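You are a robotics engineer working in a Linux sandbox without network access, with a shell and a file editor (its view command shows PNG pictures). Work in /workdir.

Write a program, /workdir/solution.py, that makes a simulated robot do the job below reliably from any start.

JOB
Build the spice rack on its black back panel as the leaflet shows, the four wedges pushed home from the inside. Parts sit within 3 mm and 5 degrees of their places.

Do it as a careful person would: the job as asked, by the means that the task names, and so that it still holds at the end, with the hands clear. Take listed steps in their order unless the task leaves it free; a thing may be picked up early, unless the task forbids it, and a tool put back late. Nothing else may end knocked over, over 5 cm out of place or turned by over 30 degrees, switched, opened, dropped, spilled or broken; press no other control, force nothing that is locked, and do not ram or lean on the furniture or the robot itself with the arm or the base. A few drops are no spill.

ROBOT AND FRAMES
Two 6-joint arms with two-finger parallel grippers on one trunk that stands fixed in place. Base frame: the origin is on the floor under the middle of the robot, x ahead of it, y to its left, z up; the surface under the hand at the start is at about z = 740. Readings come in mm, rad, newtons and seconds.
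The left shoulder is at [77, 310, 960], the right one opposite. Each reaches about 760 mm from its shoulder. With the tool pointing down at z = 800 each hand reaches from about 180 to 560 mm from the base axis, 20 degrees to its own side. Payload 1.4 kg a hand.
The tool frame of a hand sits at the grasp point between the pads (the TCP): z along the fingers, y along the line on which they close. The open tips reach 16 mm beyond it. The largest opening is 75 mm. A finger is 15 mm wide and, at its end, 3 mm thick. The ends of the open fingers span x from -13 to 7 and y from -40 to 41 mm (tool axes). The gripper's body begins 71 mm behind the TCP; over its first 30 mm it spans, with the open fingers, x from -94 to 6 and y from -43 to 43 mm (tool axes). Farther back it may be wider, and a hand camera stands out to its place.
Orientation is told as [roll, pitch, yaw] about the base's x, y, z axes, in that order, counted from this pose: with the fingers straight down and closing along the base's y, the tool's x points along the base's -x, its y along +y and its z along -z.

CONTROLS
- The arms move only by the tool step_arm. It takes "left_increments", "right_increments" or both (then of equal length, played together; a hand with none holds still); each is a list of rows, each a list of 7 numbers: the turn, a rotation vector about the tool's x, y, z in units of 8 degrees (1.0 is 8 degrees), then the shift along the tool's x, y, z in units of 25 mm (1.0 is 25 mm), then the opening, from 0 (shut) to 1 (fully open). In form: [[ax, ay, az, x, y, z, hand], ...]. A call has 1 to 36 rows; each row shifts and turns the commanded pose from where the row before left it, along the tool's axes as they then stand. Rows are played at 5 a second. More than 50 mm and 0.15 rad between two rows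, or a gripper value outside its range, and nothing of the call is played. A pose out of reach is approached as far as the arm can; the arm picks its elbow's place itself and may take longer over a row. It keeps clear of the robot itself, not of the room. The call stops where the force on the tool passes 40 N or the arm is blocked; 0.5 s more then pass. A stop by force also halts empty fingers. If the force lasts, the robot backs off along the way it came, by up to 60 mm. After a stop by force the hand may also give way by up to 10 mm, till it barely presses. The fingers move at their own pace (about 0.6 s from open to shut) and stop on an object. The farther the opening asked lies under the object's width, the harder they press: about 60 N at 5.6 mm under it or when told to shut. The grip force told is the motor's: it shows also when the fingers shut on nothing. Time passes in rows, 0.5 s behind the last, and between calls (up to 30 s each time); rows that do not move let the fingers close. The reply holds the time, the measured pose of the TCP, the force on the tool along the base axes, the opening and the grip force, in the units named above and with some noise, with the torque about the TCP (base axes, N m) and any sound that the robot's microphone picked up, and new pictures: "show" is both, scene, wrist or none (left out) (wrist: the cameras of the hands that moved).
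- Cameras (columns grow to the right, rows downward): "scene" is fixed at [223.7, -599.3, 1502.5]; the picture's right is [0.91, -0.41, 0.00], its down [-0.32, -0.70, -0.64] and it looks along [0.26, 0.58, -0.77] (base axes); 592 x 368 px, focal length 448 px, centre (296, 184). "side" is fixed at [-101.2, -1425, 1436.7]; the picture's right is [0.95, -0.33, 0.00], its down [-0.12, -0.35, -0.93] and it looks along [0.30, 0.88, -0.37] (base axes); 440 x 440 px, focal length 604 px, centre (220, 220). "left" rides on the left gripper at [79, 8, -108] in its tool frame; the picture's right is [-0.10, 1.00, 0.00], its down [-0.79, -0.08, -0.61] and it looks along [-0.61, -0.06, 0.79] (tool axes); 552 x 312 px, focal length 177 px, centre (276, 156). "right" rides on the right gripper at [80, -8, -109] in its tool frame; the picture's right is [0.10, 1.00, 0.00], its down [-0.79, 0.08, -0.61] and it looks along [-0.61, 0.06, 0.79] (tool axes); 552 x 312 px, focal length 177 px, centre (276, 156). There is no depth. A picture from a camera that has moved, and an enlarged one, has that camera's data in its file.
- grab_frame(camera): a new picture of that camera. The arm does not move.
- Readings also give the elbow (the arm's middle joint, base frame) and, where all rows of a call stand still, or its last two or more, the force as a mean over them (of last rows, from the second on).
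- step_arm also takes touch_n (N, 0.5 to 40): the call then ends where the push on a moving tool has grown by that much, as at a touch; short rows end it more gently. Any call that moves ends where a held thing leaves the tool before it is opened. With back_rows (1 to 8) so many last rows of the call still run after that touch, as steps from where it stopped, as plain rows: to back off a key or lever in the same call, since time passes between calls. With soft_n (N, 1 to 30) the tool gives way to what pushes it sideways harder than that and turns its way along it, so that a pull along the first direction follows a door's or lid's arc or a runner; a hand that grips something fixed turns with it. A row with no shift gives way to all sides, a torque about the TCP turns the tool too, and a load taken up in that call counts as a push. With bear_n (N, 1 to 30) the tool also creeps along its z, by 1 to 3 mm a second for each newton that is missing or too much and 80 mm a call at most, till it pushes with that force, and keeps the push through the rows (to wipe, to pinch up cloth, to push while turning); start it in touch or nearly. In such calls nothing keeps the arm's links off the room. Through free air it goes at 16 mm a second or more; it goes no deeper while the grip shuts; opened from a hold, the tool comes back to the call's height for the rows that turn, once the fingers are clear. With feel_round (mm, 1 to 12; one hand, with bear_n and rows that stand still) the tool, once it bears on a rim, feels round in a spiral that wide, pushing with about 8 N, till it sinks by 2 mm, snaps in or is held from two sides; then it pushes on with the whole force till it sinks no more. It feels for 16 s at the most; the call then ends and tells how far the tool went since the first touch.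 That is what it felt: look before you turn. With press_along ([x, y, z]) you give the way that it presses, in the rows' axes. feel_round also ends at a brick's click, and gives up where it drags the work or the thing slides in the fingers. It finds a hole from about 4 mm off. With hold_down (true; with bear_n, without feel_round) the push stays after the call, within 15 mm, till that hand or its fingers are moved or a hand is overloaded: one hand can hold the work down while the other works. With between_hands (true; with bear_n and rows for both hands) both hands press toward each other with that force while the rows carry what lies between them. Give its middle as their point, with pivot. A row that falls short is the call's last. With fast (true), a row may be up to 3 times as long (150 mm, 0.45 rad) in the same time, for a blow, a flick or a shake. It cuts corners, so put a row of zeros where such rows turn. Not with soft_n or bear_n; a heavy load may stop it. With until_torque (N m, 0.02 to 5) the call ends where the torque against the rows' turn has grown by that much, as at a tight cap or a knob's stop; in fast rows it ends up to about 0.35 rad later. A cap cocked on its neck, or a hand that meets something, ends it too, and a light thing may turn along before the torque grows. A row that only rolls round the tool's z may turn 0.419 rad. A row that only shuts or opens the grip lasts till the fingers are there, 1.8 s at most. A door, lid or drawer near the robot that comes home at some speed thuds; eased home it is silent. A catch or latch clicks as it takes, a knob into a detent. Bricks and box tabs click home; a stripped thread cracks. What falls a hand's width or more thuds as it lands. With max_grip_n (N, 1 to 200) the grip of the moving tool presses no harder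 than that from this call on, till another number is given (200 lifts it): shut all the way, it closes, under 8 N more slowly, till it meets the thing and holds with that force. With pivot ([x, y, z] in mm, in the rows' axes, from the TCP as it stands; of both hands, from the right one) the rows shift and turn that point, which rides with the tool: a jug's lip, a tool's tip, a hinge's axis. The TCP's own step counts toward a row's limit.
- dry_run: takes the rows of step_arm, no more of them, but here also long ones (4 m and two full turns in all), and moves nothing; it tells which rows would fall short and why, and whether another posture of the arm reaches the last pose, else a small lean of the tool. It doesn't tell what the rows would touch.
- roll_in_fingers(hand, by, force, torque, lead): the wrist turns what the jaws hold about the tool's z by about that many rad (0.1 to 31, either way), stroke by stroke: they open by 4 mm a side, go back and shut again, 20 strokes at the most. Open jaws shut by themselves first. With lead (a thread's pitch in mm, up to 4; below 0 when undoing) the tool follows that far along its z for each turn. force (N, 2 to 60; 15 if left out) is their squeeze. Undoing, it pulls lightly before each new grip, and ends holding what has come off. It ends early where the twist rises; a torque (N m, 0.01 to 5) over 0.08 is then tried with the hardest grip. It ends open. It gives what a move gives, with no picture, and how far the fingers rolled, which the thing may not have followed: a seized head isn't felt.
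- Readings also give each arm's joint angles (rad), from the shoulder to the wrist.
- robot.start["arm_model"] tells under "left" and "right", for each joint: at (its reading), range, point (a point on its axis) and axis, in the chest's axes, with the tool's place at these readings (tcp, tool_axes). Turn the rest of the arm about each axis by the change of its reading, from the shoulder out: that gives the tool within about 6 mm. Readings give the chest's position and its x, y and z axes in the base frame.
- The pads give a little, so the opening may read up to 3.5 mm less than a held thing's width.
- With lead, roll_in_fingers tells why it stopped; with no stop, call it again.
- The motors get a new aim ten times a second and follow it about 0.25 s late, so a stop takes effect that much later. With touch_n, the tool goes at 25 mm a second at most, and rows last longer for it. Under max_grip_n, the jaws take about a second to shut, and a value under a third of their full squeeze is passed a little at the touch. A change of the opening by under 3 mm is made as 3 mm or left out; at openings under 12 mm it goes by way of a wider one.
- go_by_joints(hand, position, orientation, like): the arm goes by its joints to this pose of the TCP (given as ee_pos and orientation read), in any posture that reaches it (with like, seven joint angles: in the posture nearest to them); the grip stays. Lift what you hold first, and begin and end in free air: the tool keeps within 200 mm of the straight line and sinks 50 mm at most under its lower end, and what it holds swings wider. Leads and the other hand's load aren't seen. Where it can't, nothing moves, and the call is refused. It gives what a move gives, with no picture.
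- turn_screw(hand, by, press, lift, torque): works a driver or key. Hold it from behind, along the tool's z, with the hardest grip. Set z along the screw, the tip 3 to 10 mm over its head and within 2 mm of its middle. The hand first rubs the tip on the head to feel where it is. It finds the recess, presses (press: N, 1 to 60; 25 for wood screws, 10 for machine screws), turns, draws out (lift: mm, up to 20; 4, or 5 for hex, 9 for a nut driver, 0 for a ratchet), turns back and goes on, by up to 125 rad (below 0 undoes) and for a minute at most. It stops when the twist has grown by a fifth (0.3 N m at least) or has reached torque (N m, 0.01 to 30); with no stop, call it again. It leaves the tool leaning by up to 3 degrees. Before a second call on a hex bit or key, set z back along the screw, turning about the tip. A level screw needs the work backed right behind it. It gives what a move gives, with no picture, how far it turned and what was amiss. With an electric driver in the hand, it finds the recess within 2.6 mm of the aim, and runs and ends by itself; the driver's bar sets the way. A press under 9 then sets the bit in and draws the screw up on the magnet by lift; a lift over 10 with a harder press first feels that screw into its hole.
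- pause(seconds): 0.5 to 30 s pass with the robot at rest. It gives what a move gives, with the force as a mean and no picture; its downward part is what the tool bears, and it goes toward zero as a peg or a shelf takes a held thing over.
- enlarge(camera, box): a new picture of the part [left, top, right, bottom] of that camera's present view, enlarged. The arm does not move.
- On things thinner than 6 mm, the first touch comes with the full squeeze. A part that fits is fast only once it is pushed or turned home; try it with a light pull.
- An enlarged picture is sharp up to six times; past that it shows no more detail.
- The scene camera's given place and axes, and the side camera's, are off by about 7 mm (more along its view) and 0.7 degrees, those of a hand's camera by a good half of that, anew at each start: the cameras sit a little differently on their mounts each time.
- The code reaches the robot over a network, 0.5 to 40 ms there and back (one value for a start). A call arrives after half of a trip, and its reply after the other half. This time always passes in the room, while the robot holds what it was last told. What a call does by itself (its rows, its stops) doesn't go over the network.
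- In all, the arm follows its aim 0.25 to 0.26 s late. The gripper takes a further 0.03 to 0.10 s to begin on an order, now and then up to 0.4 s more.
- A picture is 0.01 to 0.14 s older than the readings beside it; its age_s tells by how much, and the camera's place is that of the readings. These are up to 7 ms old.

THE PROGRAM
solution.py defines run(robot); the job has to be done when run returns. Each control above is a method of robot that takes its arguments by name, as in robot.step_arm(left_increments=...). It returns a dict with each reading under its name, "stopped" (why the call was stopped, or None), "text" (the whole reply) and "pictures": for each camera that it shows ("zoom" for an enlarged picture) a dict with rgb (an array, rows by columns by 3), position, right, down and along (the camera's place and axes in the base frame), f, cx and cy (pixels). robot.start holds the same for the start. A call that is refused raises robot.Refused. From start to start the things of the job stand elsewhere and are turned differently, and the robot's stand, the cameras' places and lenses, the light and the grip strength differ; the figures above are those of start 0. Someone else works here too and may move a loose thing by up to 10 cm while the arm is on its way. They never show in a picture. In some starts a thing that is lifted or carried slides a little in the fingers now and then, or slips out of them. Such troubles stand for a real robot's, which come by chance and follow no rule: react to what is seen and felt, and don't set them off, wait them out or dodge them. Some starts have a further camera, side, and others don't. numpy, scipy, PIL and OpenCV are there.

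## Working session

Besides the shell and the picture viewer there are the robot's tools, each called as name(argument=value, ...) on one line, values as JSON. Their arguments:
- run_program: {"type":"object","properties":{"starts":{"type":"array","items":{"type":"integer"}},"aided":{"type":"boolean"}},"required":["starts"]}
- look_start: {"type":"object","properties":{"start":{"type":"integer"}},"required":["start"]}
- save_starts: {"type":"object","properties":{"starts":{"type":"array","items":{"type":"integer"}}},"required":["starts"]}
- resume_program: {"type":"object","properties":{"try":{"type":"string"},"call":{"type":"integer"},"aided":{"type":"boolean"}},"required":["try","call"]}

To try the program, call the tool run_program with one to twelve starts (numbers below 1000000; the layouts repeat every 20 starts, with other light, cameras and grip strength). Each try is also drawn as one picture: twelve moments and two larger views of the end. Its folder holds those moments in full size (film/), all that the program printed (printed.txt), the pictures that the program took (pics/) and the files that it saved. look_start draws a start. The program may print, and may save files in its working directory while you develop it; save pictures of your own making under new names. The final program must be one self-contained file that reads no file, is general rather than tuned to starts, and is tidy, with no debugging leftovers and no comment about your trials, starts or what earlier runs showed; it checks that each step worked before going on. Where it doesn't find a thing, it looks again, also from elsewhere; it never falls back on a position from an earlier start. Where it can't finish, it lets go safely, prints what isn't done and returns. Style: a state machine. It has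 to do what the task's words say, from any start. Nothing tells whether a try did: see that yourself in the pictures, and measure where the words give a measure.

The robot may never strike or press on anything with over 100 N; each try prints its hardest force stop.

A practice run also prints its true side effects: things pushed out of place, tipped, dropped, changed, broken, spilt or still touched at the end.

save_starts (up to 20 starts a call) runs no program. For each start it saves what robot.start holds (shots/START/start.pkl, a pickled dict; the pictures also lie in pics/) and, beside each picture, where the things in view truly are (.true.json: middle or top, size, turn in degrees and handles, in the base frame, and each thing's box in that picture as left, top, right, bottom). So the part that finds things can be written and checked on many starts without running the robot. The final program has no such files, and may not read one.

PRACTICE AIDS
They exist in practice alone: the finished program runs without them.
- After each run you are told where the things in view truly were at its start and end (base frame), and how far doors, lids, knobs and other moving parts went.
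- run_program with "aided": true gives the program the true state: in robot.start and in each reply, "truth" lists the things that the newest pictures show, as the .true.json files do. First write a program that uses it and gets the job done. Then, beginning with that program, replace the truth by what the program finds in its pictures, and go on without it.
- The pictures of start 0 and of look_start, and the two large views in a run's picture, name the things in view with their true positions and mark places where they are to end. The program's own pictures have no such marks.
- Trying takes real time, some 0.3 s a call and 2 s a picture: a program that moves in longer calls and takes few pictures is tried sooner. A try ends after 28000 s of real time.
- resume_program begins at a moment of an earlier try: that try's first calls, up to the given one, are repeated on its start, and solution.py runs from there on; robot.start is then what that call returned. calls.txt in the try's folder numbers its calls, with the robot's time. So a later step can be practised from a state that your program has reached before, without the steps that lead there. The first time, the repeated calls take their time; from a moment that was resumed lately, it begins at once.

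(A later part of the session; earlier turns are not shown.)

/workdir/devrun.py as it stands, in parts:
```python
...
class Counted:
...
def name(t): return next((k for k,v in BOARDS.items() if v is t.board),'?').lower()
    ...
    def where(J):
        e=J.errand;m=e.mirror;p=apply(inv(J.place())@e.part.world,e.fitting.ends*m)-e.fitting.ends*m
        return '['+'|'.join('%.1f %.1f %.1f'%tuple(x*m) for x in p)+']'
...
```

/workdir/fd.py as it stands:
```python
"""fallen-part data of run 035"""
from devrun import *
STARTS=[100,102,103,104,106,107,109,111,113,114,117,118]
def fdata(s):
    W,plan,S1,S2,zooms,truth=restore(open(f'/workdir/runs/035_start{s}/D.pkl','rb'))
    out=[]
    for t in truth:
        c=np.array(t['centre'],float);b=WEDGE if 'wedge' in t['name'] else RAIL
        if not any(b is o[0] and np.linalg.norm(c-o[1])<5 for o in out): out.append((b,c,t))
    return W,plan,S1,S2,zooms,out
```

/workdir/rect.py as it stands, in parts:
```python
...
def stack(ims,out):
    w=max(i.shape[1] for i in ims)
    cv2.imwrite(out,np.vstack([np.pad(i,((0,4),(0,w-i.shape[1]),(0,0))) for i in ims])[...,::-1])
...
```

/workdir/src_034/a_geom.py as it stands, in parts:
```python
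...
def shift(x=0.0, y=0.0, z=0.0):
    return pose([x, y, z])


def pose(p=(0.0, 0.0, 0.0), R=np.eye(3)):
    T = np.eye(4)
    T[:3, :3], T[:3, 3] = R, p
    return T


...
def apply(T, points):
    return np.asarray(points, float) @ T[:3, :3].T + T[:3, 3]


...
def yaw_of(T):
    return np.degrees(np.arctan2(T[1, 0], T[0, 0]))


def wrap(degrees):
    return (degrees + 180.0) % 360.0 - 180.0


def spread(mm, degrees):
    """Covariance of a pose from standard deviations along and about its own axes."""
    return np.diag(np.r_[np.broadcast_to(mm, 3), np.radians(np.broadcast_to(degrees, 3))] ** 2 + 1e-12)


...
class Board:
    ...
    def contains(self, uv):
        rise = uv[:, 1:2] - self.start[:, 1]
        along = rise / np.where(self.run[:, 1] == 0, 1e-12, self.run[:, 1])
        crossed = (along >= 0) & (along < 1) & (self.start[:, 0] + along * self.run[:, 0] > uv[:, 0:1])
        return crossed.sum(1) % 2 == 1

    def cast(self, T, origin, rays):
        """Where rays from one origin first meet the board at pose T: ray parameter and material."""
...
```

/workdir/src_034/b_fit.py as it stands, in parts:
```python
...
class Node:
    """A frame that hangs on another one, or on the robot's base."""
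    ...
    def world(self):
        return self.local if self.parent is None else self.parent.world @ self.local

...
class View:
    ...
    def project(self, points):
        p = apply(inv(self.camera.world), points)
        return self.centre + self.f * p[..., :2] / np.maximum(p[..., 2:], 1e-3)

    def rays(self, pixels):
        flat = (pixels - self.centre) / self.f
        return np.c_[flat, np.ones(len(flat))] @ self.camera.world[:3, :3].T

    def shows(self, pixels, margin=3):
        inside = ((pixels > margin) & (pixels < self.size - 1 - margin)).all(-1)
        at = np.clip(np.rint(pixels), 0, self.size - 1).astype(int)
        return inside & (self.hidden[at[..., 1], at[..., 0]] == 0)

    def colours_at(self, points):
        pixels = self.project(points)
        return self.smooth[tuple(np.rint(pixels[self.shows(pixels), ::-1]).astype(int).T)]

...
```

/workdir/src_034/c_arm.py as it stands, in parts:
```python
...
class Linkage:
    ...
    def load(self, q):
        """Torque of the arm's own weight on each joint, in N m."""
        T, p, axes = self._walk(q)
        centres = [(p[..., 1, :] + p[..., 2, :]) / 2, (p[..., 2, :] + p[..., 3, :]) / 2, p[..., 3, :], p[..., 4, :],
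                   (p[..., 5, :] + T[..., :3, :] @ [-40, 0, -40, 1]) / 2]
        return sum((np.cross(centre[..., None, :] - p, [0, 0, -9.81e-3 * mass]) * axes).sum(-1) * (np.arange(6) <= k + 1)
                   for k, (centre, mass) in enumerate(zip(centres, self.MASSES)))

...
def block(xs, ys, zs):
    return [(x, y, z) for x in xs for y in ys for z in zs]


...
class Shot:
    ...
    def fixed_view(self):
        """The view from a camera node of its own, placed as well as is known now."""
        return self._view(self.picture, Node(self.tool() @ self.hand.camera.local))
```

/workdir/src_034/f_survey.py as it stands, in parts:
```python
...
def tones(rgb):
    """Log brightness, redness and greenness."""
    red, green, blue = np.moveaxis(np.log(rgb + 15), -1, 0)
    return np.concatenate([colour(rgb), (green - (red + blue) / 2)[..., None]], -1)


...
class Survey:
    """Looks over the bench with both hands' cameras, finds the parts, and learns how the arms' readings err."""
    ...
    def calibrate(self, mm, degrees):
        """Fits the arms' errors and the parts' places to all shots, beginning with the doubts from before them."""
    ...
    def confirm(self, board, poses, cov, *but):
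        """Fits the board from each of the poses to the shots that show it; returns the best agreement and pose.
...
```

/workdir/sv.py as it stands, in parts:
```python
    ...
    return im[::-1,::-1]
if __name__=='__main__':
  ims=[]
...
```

View /workdir/v/z.png

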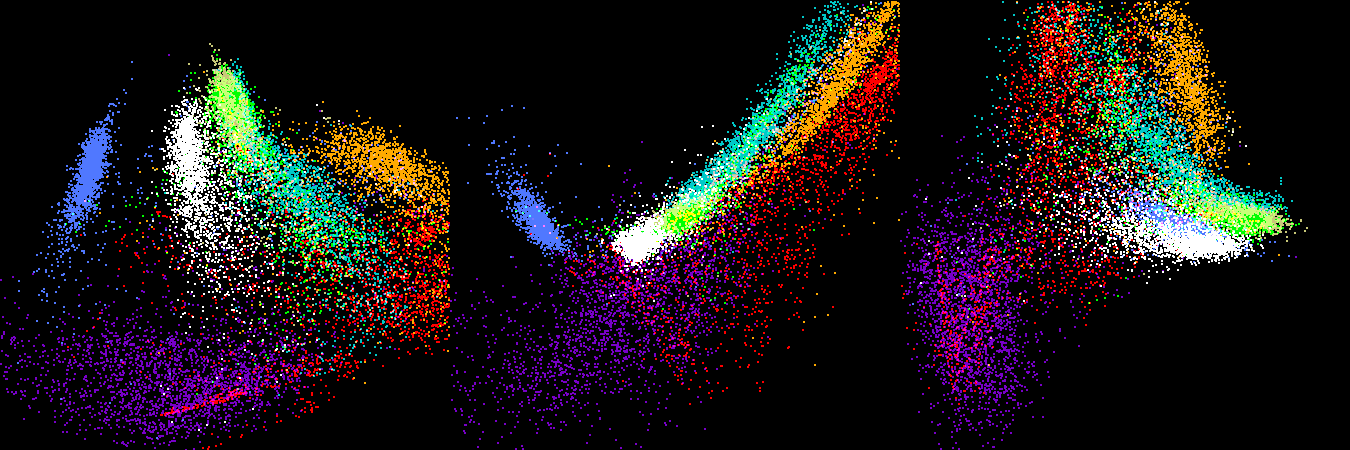

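```bash
cd /workdir; export OMP_NUM_THREADS=1 OPENBLAS_NUM_THREADS=1; python3 - <<'E'
import numpy as np
D=np.load('v/tones.npy');x=D[D[:,3]==6][:,:3]
for it in range(4):
    m=x.mean(0);C=np.cov(x.T);d=((x-m)@np.linalg.inv(C)*(x-m)).sum(1);print(m.round(2),np.sqrt(np.diag(C)).round(3),np.corrcoef(x.T).round(2).tolist(),len(x));x=x[d<8]
E
cat > fallen.py <<'E'
from fd import *
from scipy.ndimage import gaussian_filter
def patches(board):
    """Evenly spread points on the faces and on the rim, their outward directions, and which are on the rim."""
    pitch, w = max(board.size) / 45 + 2, board.half[2]
    grid = np.stack(np.meshgrid(*[np.linspace(-h, h, 2 * round(2 * h / pitch) + 1)[1::2] for h in board.half[:2]]), -1).reshape(-1, 2)
    rows = [[*uv, way * w, 0, 0, way] for uv in grid[board.contains(grid)] for way in (-1, 1)]
    for a, run in zip(board.start, board.run):
        length = np.hypot(*run)
        rows += [[*a + s * run, depth, run[1] / length, -run[0] / length, 0]
                 for s in np.arange(pitch / 2, length, pitch) / length for depth in np.linspace(-w, w, 2 * round(2 * w / pitch) + 1)[1::2]]
    rows = np.array(rows)
    return apply(board.plane, rows[:, :3]), apply(board.plane, rows[:, 3:]), (rows[:, 5] == 0).astype(int)

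class Evidence:
    BINS, LOW, STEP = 48, np.array([-2.6, -0.8, -0.4]), np.array([0.08, 0.07, 0.02])
    FLOOR=2e-5
    def __init__(self, shots, things):
        self.views, self.depths, seen, bins = [s.fixed_view() for s in shots], [], [], []
        for view, relative in zip(self.views, relative_tones(shots, self.views)):
            pixels = np.indices(view.hidden.shape)[::-1, ::2, ::2]
            hit, material = cast(things, view.camera.world[:3, 3], view.rays(pixels.reshape(2, -1).T + 0.5))
            grow = lambda a: a.reshape(pixels.shape[1:]).repeat(2, 0).repeat(2, 1)
            self.depths.append(np.pad(np.where(view.hidden, 0, grow(hit))[1:-1, 1:-1], 1))
            seen.append(grow(material))
            bins.append(((relative - self.LOW) / self.STEP).clip(0, self.BINS - 1).astype(int) @ self.BINS ** np.arange(2, -1, -1))
        self.seen, self.bins, near = np.array(seen), np.array(bins), (np.array(self.depths) > 0) & (np.array(self.depths) < 350)
        self.density = np.zeros((8, self.BINS ** 3))
        for material in range(8):
            counts = np.bincount(self.bins[near & (self.seen == material)], minlength=self.BINS ** 3).reshape((self.BINS,) * 3)
            self.density[material] = gaussian_filter(counts / max(counts.sum(), 1), 1).ravel()
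        away = (np.indices((self.BINS,) * 3).reshape(3, -1).T + 0.5) * self.STEP + self.LOW - WM
        walnut = np.exp(-0.5 * (away @ np.linalg.inv(WC) * away).sum(1))
        self.density[WALNUT] = walnut / walnut.sum()
    def of(self, board):
        self.maps = []
        for seen, bins in zip(self.seen, self.bins):
            usual = np.max([cv2.dilate((seen == m).astype(np.uint8), np.ones((3, 3), np.uint8)) * self.density[m, bins] for m in range(8)], axis=0)
            self.maps.append(np.log((self.density[[board.face, board.rim]][:, bins] + self.FLOOR) / (usual + self.FLOOR)).clip(-2, 3).astype(np.float32))
        return self
    def lookup(self, k, points):
        view = self.views[k]
        p = apply(inv(view.camera.world), points)
        pixels = (view.centre + 0.5 + view.f * p[..., :2] / np.maximum(p[..., 2:], 1)).clip(0, view.size - 1).astype(int)
        at = pixels[..., 1] * view.size[0] + pixels[..., 0]
        return at, (p[..., 2] < self.depths[k].ravel()[at] + 3) & (p[..., 2] > 30)
    def seeds(self):
        grid = np.mgrid[200:740:6, -520:520:6, 743:845:6].reshape(3, -1).T.astype(float)
        total, weights = 0, 0.5
        for k, view in enumerate(self.views):
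            at, free = self.lookup(k, grid)
            weight = free / (1 + (np.linalg.norm(grid - view.camera.world[:3, 3], axis=1) / 400) ** 6)
            total, weights = total + weight * self.maps[k].max(0).ravel()[at], weights + weight
        return grid, total / weights
    def score(self, board, R, p, every=1, which=None):
        points, normals, rim = (a[::every] for a in PATCHES[board])
        placed, total = points @ R.swapaxes(1, 2) + p[:, None], 0
        for k in which:
            view = self.views[k]
            sight = view.camera.world[:3, 3] - p
            distance = np.linalg.norm(sight, axis=1)
            facing = ((sight[:, None] @ R)[:, 0] @ normals.T / distance[:, None]).clip(0)
            at, free = self.lookup(k, placed)
            total = total + (self.maps[k].reshape(2, -1)[rim, at] * free * facing).mean(1) * (250 / distance)
        return total
    def climb(self, board, seeds, rng, count=1500):
        which = [k for k in range(len(self.views)) if self.lookup(k, seeds)[1].any()]
        which = sorted(which, key=lambda k: np.linalg.norm(self.views[k].camera.world[:3, 3] - seeds[0]))[:8]
        if board is RAIL: R = Rotation.from_euler("xyz", rng.normal(0, [0.4, 0.25, 9], (count, 3))).as_matrix()
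        else: R = Rotation.random(count, random_state=rng).as_matrix()
        p = rng.choice(seeds, count) - (R @ rng.choice(PATCHES[board][0], count)[..., None] * 0.7)[..., 0]
        score = self.score(board, R, p, 5, which)
        lever = 2 / np.maximum(np.roll(board.size, 1), np.roll(board.size, 2))
        for step, kept, every in zip(np.geomspace(7, 0.7, 12), np.geomspace(120, 8, 12).astype(int), [5] * 4 + [3] * 4 + [1] * 4):
            best = np.argsort(-score)[:kept]
            moves = rng.standard_normal((kept, 400 // kept + 4, 6)) * step * np.r_[np.sqrt(board.size / 40), lever] * (rng.random((kept, 400 // kept + 4, 6)) < .6)
            moves[:, 0] = 0
            p = p[best, None] + moves[..., :3] @ R[best].swapaxes(1, 2)
            R = R[best, None] @ Rotation.from_rotvec(moves[..., 3:].reshape(-1, 3)).as_matrix().reshape(kept, -1, 3, 3)
            score = self.score(board, R.reshape(-1, 3, 3), p.reshape(-1, 3), every, which).reshape(kept, -1)
            pick = (np.arange(kept), score.argmax(1))
            R, p, score = R[pick], p[pick], score[pick]
        return [(score[k], pose(p[k], R[k])) for k in np.argsort(-score)]
def relative_tones(shots, views):
    middle = np.mgrid[240:640:8, -400:400:8, BENCH_Z:BENCH_Z + 1].reshape(3, -1).T
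    for shot, view in zip(shots, views):
        rgb = np.vstack([v.colours_at(middle) for s, v in zip(shots, views) if s.hand is shot.hand])
        blue = rgb[:, 2] - rgb[:, 0]
        yield tones(view.smooth) - np.median(tones(rgb[blue > np.median(blue)]), axis=0)
PATCHES={b:patches(b) for b in (WEDGE,RAIL)}
WM=np.array([-.8,1.35,.1]);WS=np.array([.4,.35,.1]);WC=np.array([[1,.2,.3],[.2,1,.88],[.3,.88,1]])*np.outer(WS,WS)
if __name__=='__main__':
    s=int(sys.argv[1]);W,plan,S1,S2,zooms,truth=fdata(s);S=Survey(W,S1);S.calibrate(3,1.5);t=time.time();E=Evidence(S1,W.things);print('%.1fs'%(time.time()-t),[len(v[0]) for v in PATCHES.values()])
    ims=[]
    for b in (WEDGE,RAIL):
        E.of(b);g,e=E.seeds();print('%.1fs'%(time.time()-t))
        for k in (0,2,8): m=E.maps[k];ims.append((np.dstack([m[0].clip(0),m[1].clip(0),m[1].clip(0)])*85*(E.depths[k]>0)[...,None]).astype('u1')[::-1,::-1])
        top=cv2.resize((e.reshape(90,174,-1).max(2).clip(0)*85).astype('u1'),None,fx=3,fy=3,interpolation=0);top=np.dstack([top]*3)
        for bb,c,tt in truth: cv2.circle(top,(int((c[1]+520)/2),int((c[0]-200)/2)),14,(255,0,0) if bb is WEDGE else (0,255,0))
        ims.append(top[::-1,::-1])
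    ims=[ims[0],ims[1],ims[3],ims[4],ims[5],ims[7]]+[S1[k].fixed_view().rgb[::-1,::-1] for k in (0,2,8)]
    grid(ims,3)
E
python3 fallen.py 109
```

```text
[-0.84  1.23  0.08] [0.416 0.422 0.111] [[1.0, 0.11, 0.36], [0.11, 1.0, 0.88], [0.36, 0.88, 1.0]] 3126
[-0.84  1.29  0.09] [0.347 0.375 0.106] [[1.0, 0.13, 0.38], [0.13, 1.0, 0.92], [0.38, 0.92, 1.0]] 2853
[-0.82  1.33  0.1 ] [0.307 0.339 0.099] [[1.0, 0.1, 0.35], [0.1, 1.0, 0.93], [0.35, 0.93, 1.0]] 2630
[-0.8   1.37  0.12] [0.275 0.309 0.09 ] [[1.0, -0.02, 0.23], [-0.02, 1.0, 0.94], [0.23, 0.94, 1.0]] 2449
1.9s [243, 346]
2.5s
3.1s
```

View /workdir/v/z.png

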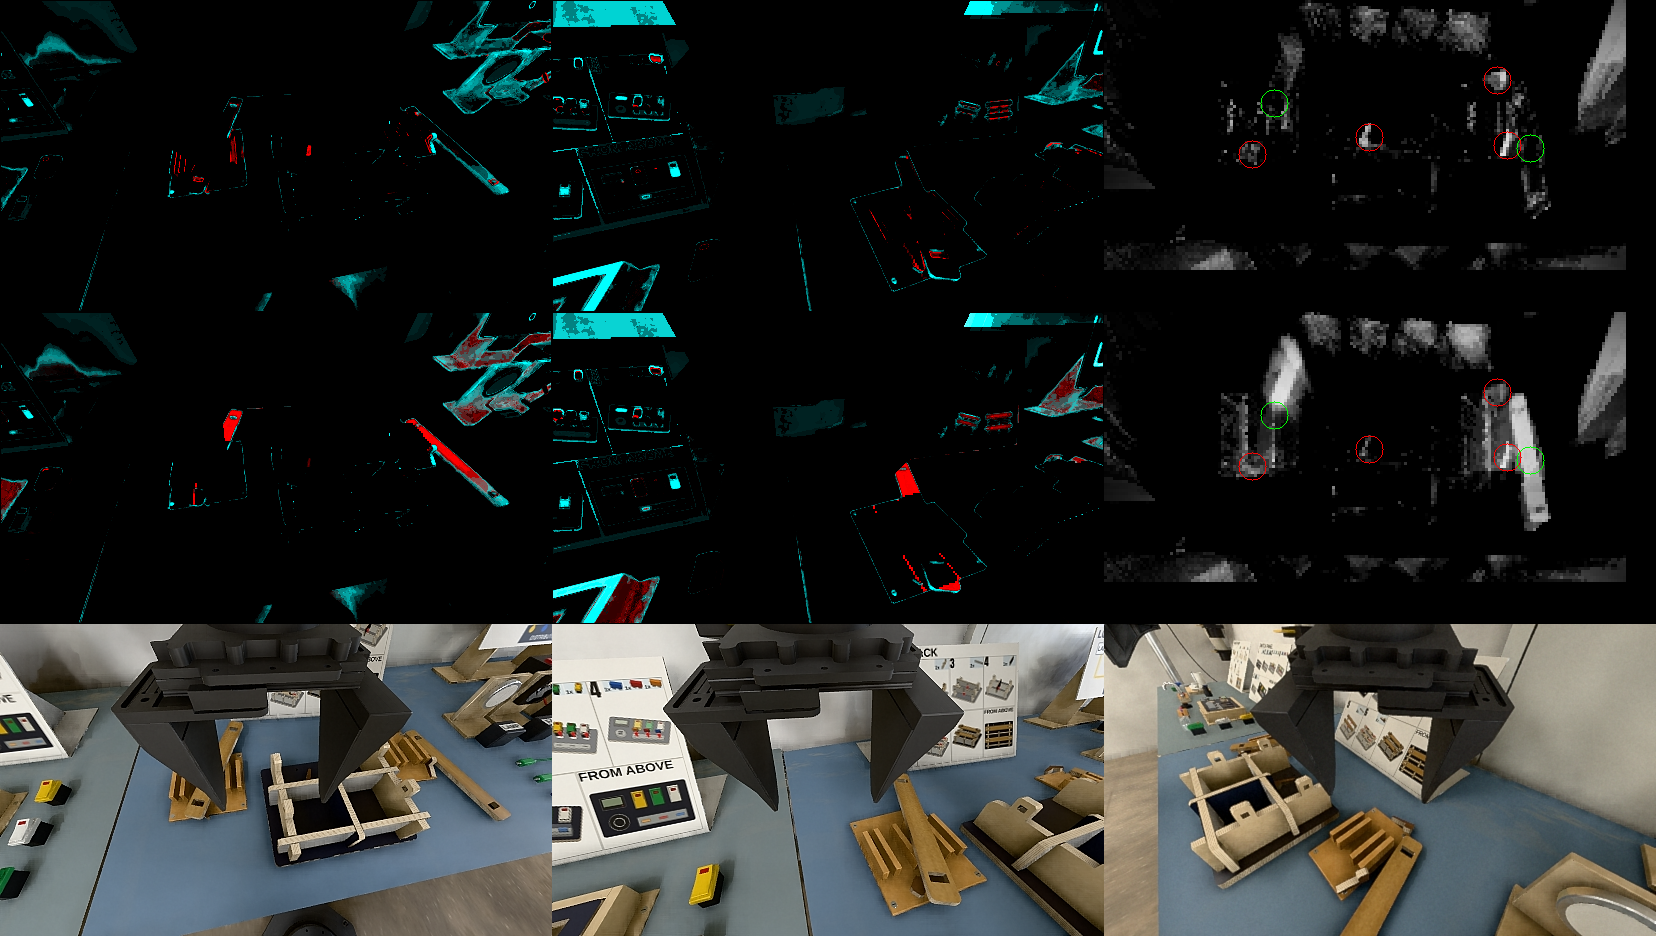

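```bash
cd /workdir; export OMP_NUM_THREADS=1 OPENBLAS_NUM_THREADS=1; cat > t23.py <<'E'
from fallen import *
import fallen
rows={0:[],1:[]}
for s in STARTS[:8]:
    W,plan,S1,S2,zooms,truth=fdata(s);views=[x.fixed_view() for x in S1]
    rails=[Node(shift(*c)@shift(z=.5)@rot('z',t['yaw']),None,b) for b,c,t in truth if b is RAIL and t['tilt']<=2]
    if not rails: continue
    for v,T in zip(views,relative_tones(S1,views)):
        for r in rails:
            P=apply(r.world,block(range(-85,86,10),(-10,0,10),(4.5,)));o=v.camera.world[:3,3];px=v.project(P)
            ok=v.shows(px)&(cast(W.things,o,P-o)[0]>1)&(np.linalg.norm(P-o,axis=1)<450)
            rows[0].append(T[tuple(np.rint(px[ok,::-1]).astype(int).T)])
x=np.vstack(rows[0])
for it in range(4):
    m=x.mean(0);C=np.cov(x.T);d=((x-m)@np.linalg.inv(C)*(x-m)).sum(1);print(m.round(2),np.sqrt(np.diag(C)).round(3),np.corrcoef(x.T).round(2).tolist(),len(x));x=x[d<9]
E
python3 t23.py
```

```text
[0.03 1.26 0.16] [0.12 0.15 0.05] [[1.0, -0.66, -0.69], [-0.66, 1.0, 0.97], [-0.69, 0.97, 1.0]] 1990
[0.03 1.26 0.16] [0.1  0.13 0.04] [[1.0, -0.56, -0.58], [-0.56, 1.0, 0.96], [-0.58, 0.96, 1.0]] 1880
[0.03 1.26 0.16] [0.09 0.13 0.04] [[1.0, -0.54, -0.56], [-0.54, 1.0, 0.96], [-0.56, 0.96, 1.0]] 1825
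[0.03 1.27 0.17] [0.08 0.13 0.04] [[1.0, -0.52, -0.54], [-0.52, 1.0, 0.96], [-0.54, 0.96, 1.0]] 1786
```

```bash
cd /workdir; export OMP_NUM_THREADS=1 OPENBLAS_NUM_THREADS=1; python3 - <<'E'
s=open('fallen.py').read()
s=s[:s.index("if __name__")]
s=s.replace('''    def seeds(self):
        grid = np.mgrid[200:740:6, -520:520:6, 743:845:6].reshape(3, -1).T.astype(float)
''','''    def seeds(self, cells):
        grid = np.array([np.c_[cells, np.full(len(cells), BENCH_Z + height)] for height in range(3, 105, 5)]).reshape(-1, 3)
''')
s+='''
def hunt(S,W,board,most=5):
    E=Evidence(S.shots,W.things).of(board);g,e=E.seeds(W.bench.cells[W.bench.bare]);keep=e>.3;g,e=g[keep],e[keep];rng=np.random.default_rng(0);out=[]
    from scipy.spatial import cKDTree
    for _ in range(most):
        if len(g)<3: break
        good=np.argsort(-e)[:1500];tree=cKDTree(g);mass=np.array([(e[n]**2).sum() for n in tree.query_ball_point(g[good],board.size[0]/12+6)])
        c=g[good[mass.argmax()]];d=np.linalg.norm(g-c,axis=1);near=np.flatnonzero(d<board.size[0]/3);near=near[np.argsort(-e[near])[:max(10,len(near)//2)]]
        R=E.climb(board,g[near],rng);out.append(R)
        T=R[0][1];gone=(np.abs(apply(inv(T),g))<board.size/2+8).all(1)|(d<20);g,e=g[~gone],e[~gone]
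    return out
if __name__=='__main__':
  ims=[]
  for s in map(int,sys.argv[1:]):
    W,plan,S1,S2,zooms,truth=fdata(s);S=Survey(W,S1);S.calibrate(3,1.5)
    for b in (RAIL,WEDGE):
        t=time.time();out=hunt(S,W,b,4 if b is RAIL else 7);line=[]
        for R in sorted(out,key=lambda R:-R[0][0]):
            sc,T=R[0];a,T2=S.confirm(b,[T],spread(2,4 if b is WEDGE else [3,1,1]))
            d,tt=min(((np.linalg.norm(c-T2[:3,3]),tt) for bb,c,tt in truth if bb is b),key=lambda x:x[0]);tilt=np.degrees(np.arccos(T2[2,2]));yaw=wrap(yaw_of(T2)-tt['yaw'])
            if b is RAIL: tilt=min(tilt,180-tilt);yaw=wrap(2*yaw)/2
            line.append('%.2f/%.2f'%(sc,a)+(' d%.0f y%.0f t%.0f(z%d,t%d)'%(d,yaw,tilt-tt['tilt'],tt['centre'][2],tt['tilt']) if d<b.size[0]/2 else ' x'))
            if b is RAIL and d<30 and len(W.all(RAIL))<2 and not any(gap(r.world,T2)[0]<40 for r in W.all(RAIL)): W.add(b,T2)
        print(s,name(Node(0,None,b)),'%.0fs'%(time.time()-t),' | '.join(line),flush=True)
'''
open('fallen.py','w').write(s)
E
python3 fallen.py 100 102 103 104 106 107 > v/a.txt 2>&1 & python3 fallen.py 109 111 113 114 117 118 > v/b.txt 2>&1; wait; cat v/a.txt v/b.txt
```

```text
100 rail 8s 2.87/0.73 d3 y-0 t1(z753,t2) | 2.60/0.38 d18 y1 t13(z753,t2) | 2.51/0.61 d3 y-1 t10(z753,t2) | 1.45/0.91 d1 y-1 t0(z800,t29)
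100 wedge 6s 0.90/0.16 x | 0.90/0.20 x | 0.88/0.19 x | 0.86/0.21 x | 0.85/0.21 x | 0.85/0.21 x | 0.78/0.21 x
102 rail 7s 1.58/0.89 d3 y0 t1(z772,t0) | 1.03/0.80 d2 y0 t-179(z772,t180) | 0.87/0.61 d16 y-3 t-160(z772,t180) | 0.22/0.44 x
102 wedge 7s 2.07/0.93 d3 y-0 t1(z751,t0) | 2.00/0.86 d2 y-0 t4(z744,t90) | 1.72/0.64 d4 y-6 t-4(z744,t90) | 1.50/0.72 d3 y-13 t-8(z744,t90) | 1.09/nan x | 0.66/0.84 d17 y-1 t114(z751,t0) | 0.60/0.31 x
103 rail 9s 2.56/0.73 d1 y0 t-0(z752,t30) | 2.49/0.64 d1 y0 t2(z752,t30) | 2.26/0.67 d6 y0 t-27(z752,t30) | 1.66/0.74 d2 y-0 t0(z744,t0)
103 wedge 8s 1.90/0.91 d1 y2 t4(z757,t0) | 1.83/0.89 d9 y-179 t157(z757,t0) | 1.72/0.85 d3 y0 t1(z750,t91) | 0.87/0.16 x | 0.81/0.88 d5 y-3 t8(z756,t90) | 0.79/0.84 d1 y-1 t1(z763,t0) | 0.58/0.07 x
104 rail 7s 1.76/0.58 d5 y-0 t2(z744,t0) | 1.73/0.70 d6 y-0 t3(z744,t0) | 0.75/0.81 d1 y0 t0(z772,t0) | 0.17/0.65 x
104 wedge 8s 1.52/0.76 d3 y-1 t-4(z781,t46) | 1.42/0.93 d1 y0 t-1(z756,t90) | 1.32/0.77 d1 y-4 t-4(z744,t90) | 0.94/0.79 d4 y7 t15(z756,t90) | 0.65/nan x | 0.65/0.61 x | 0.23/0.33 x
106 rail 7s 0.95/0.88 d2 y-0 t0(z748,t13) | 0.83/0.84 d2 y-0 t0(z748,t13) | 0.80/0.94 d1 y-0 t1(z744,t0) | 0.72/0.94 d1 y-0 t0(z744,t0)
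106 wedge 7s 2.02/0.85 d2 y-0 t7(z744,t90) | 1.62/0.89 d2 y0 t-3(z744,t90) | 1.52/0.80 d1 y-0 t3(z744,t90) | 1.28/0.92 d2 y-2 t3(z744,t90) | 0.60/0.16 x | 0.57/0.25 x | 0.53/0.25 x
107 rail 7s 1.98/0.67 d2 y-1 t7(z744,t0) | 1.88/0.72 d2 y-1 t4(z744,t0) | 1.86/0.91 d31 y-1 t6(z744,t0) | 1.80/0.89 d2 y1 t-0(z748,t12)
107 wedge 8s 1.63/0.84 d1 y2 t2(z757,t0) | 1.51/0.88 d1 y1 t-1(z756,t90) | 0.93/nan x | 0.91/0.95 d3 y-0 t1(z744,t90) | 0.71/0.28 x | 0.61/0.91 d1 y-1 t3(z751,t0) | 0.41/0.43 x
109 rail 8s 1.76/0.84 d1 y-0 t1(z748,t4) | 1.76/0.85 d1 y-0 t1(z748,t4) | 1.16/0.91 d1 y-1 t0(z772,t0) | 0.12/0.61 x
109 wedge 8s 1.97/0.89 d1 y0 t2(z757,t0) | 1.16/0.38 d14 y2 t159(z757,t0) | 1.14/0.86 d1 y1 t4(z756,t90) | 0.93/0.92 d1 y-2 t-0(z748,t67) | 0.61/0.13 x | 0.61/0.26 x | 0.23/0.45 d10 y-92 t-3(z750,t90)
111 rail 8s 1.73/0.82 d2 y-0 t0(z766,t4) | 0.51/0.59 d4 y-0 t11(z744,t0) | 0.49/0.42 d15 y1 t48(z744,t0) | 0.40/0.27 d30 y3 t50(z744,t0)
111 wedge 8s 1.57/0.90 d3 y-1 t2(z757,t0) | 1.15/0.74 d4 y2 t-6(z756,t90) | 1.13/0.74 d3 y2 t-8(z756,t90) | 0.52/0.30 x | 0.49/0.64 d5 y-7 t2(z750,t90) | 0.47/0.58 x | 0.43/nan x
113 rail 8s 2.82/0.80 d2 y0 t2(z749,t3) | 2.80/0.71 d7 y1 t12(z749,t3) | 2.71/0.72 d8 y-1 t6(z749,t3) | 1.47/0.88 d1 y-0 t-170(z755,t175)
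113 wedge 7s 1.59/0.83 d3 y0 t0(z779,t0) | 1.26/0.91 d2 y-1 t8(z750,t90) | 1.02/0.55 d11 y177 t163(z779,t0) | 0.58/1.00 d2 y1 t1(z751,t0) | 0.55/0.38 x | 0.53/0.26 x | 0.30/0.44 x
114 rail 8s 0.97/0.83 d1 y0 t-0(z757,t19) | 0.65/0.45 d14 y-7 t16(z757,t19) | 0.44/0.29 d37 y-1 t2(z785,t19) | 0.38/0.18 d46 y-6 t58(z785,t19)
114 wedge 7s 1.88/0.68 d4 y2 t-1(z744,t90) | 1.71/0.80 d3 y-1 t-16(z744,t90) | 1.08/0.30 x | 1.04/0.10 x | 0.98/0.15 x | 0.84/0.27 x | 0.66/0.28 x
117 rail 8s 1.97/0.80 d2 y-0 t-0(z751,t22) | 1.86/0.91 d6 y-0 t-1(z751,t22) | 1.51/0.80 d4 y1 t-132(z794,t157) | 0.17/0.44 x
117 wedge 7s 2.04/0.80 d2 y-1 t-5(z753,t90) | 2.03/0.84 d1 y-1 t-8(z753,t90) | 1.11/0.90 d1 y0 t1(z744,t90) | 0.86/nan x | 0.84/0.23 x | 0.60/0.22 x | 0.37/0.37 x
118 rail 8s 1.50/0.89 d2 y0 t-0(z766,t85) | 1.12/0.91 d3 y0 t-180(z744,t180) | 1.03/0.35 d46 y0 t-174(z744,t180) | 0.91/0.42 d9 y-2 t-165(z744,t180)
118 wedge 6s 0.87/0.92 d2 y17 t-0(z763,t90) | 0.77/0.89 d2 y-1 t5(z763,t0) | 0.54/nan x | 0.48/0.26 x | 0.47/0.14 x | 0.45/0.47 d17 y97 t-11(z751,t90) | 0.36/0.26 x
```

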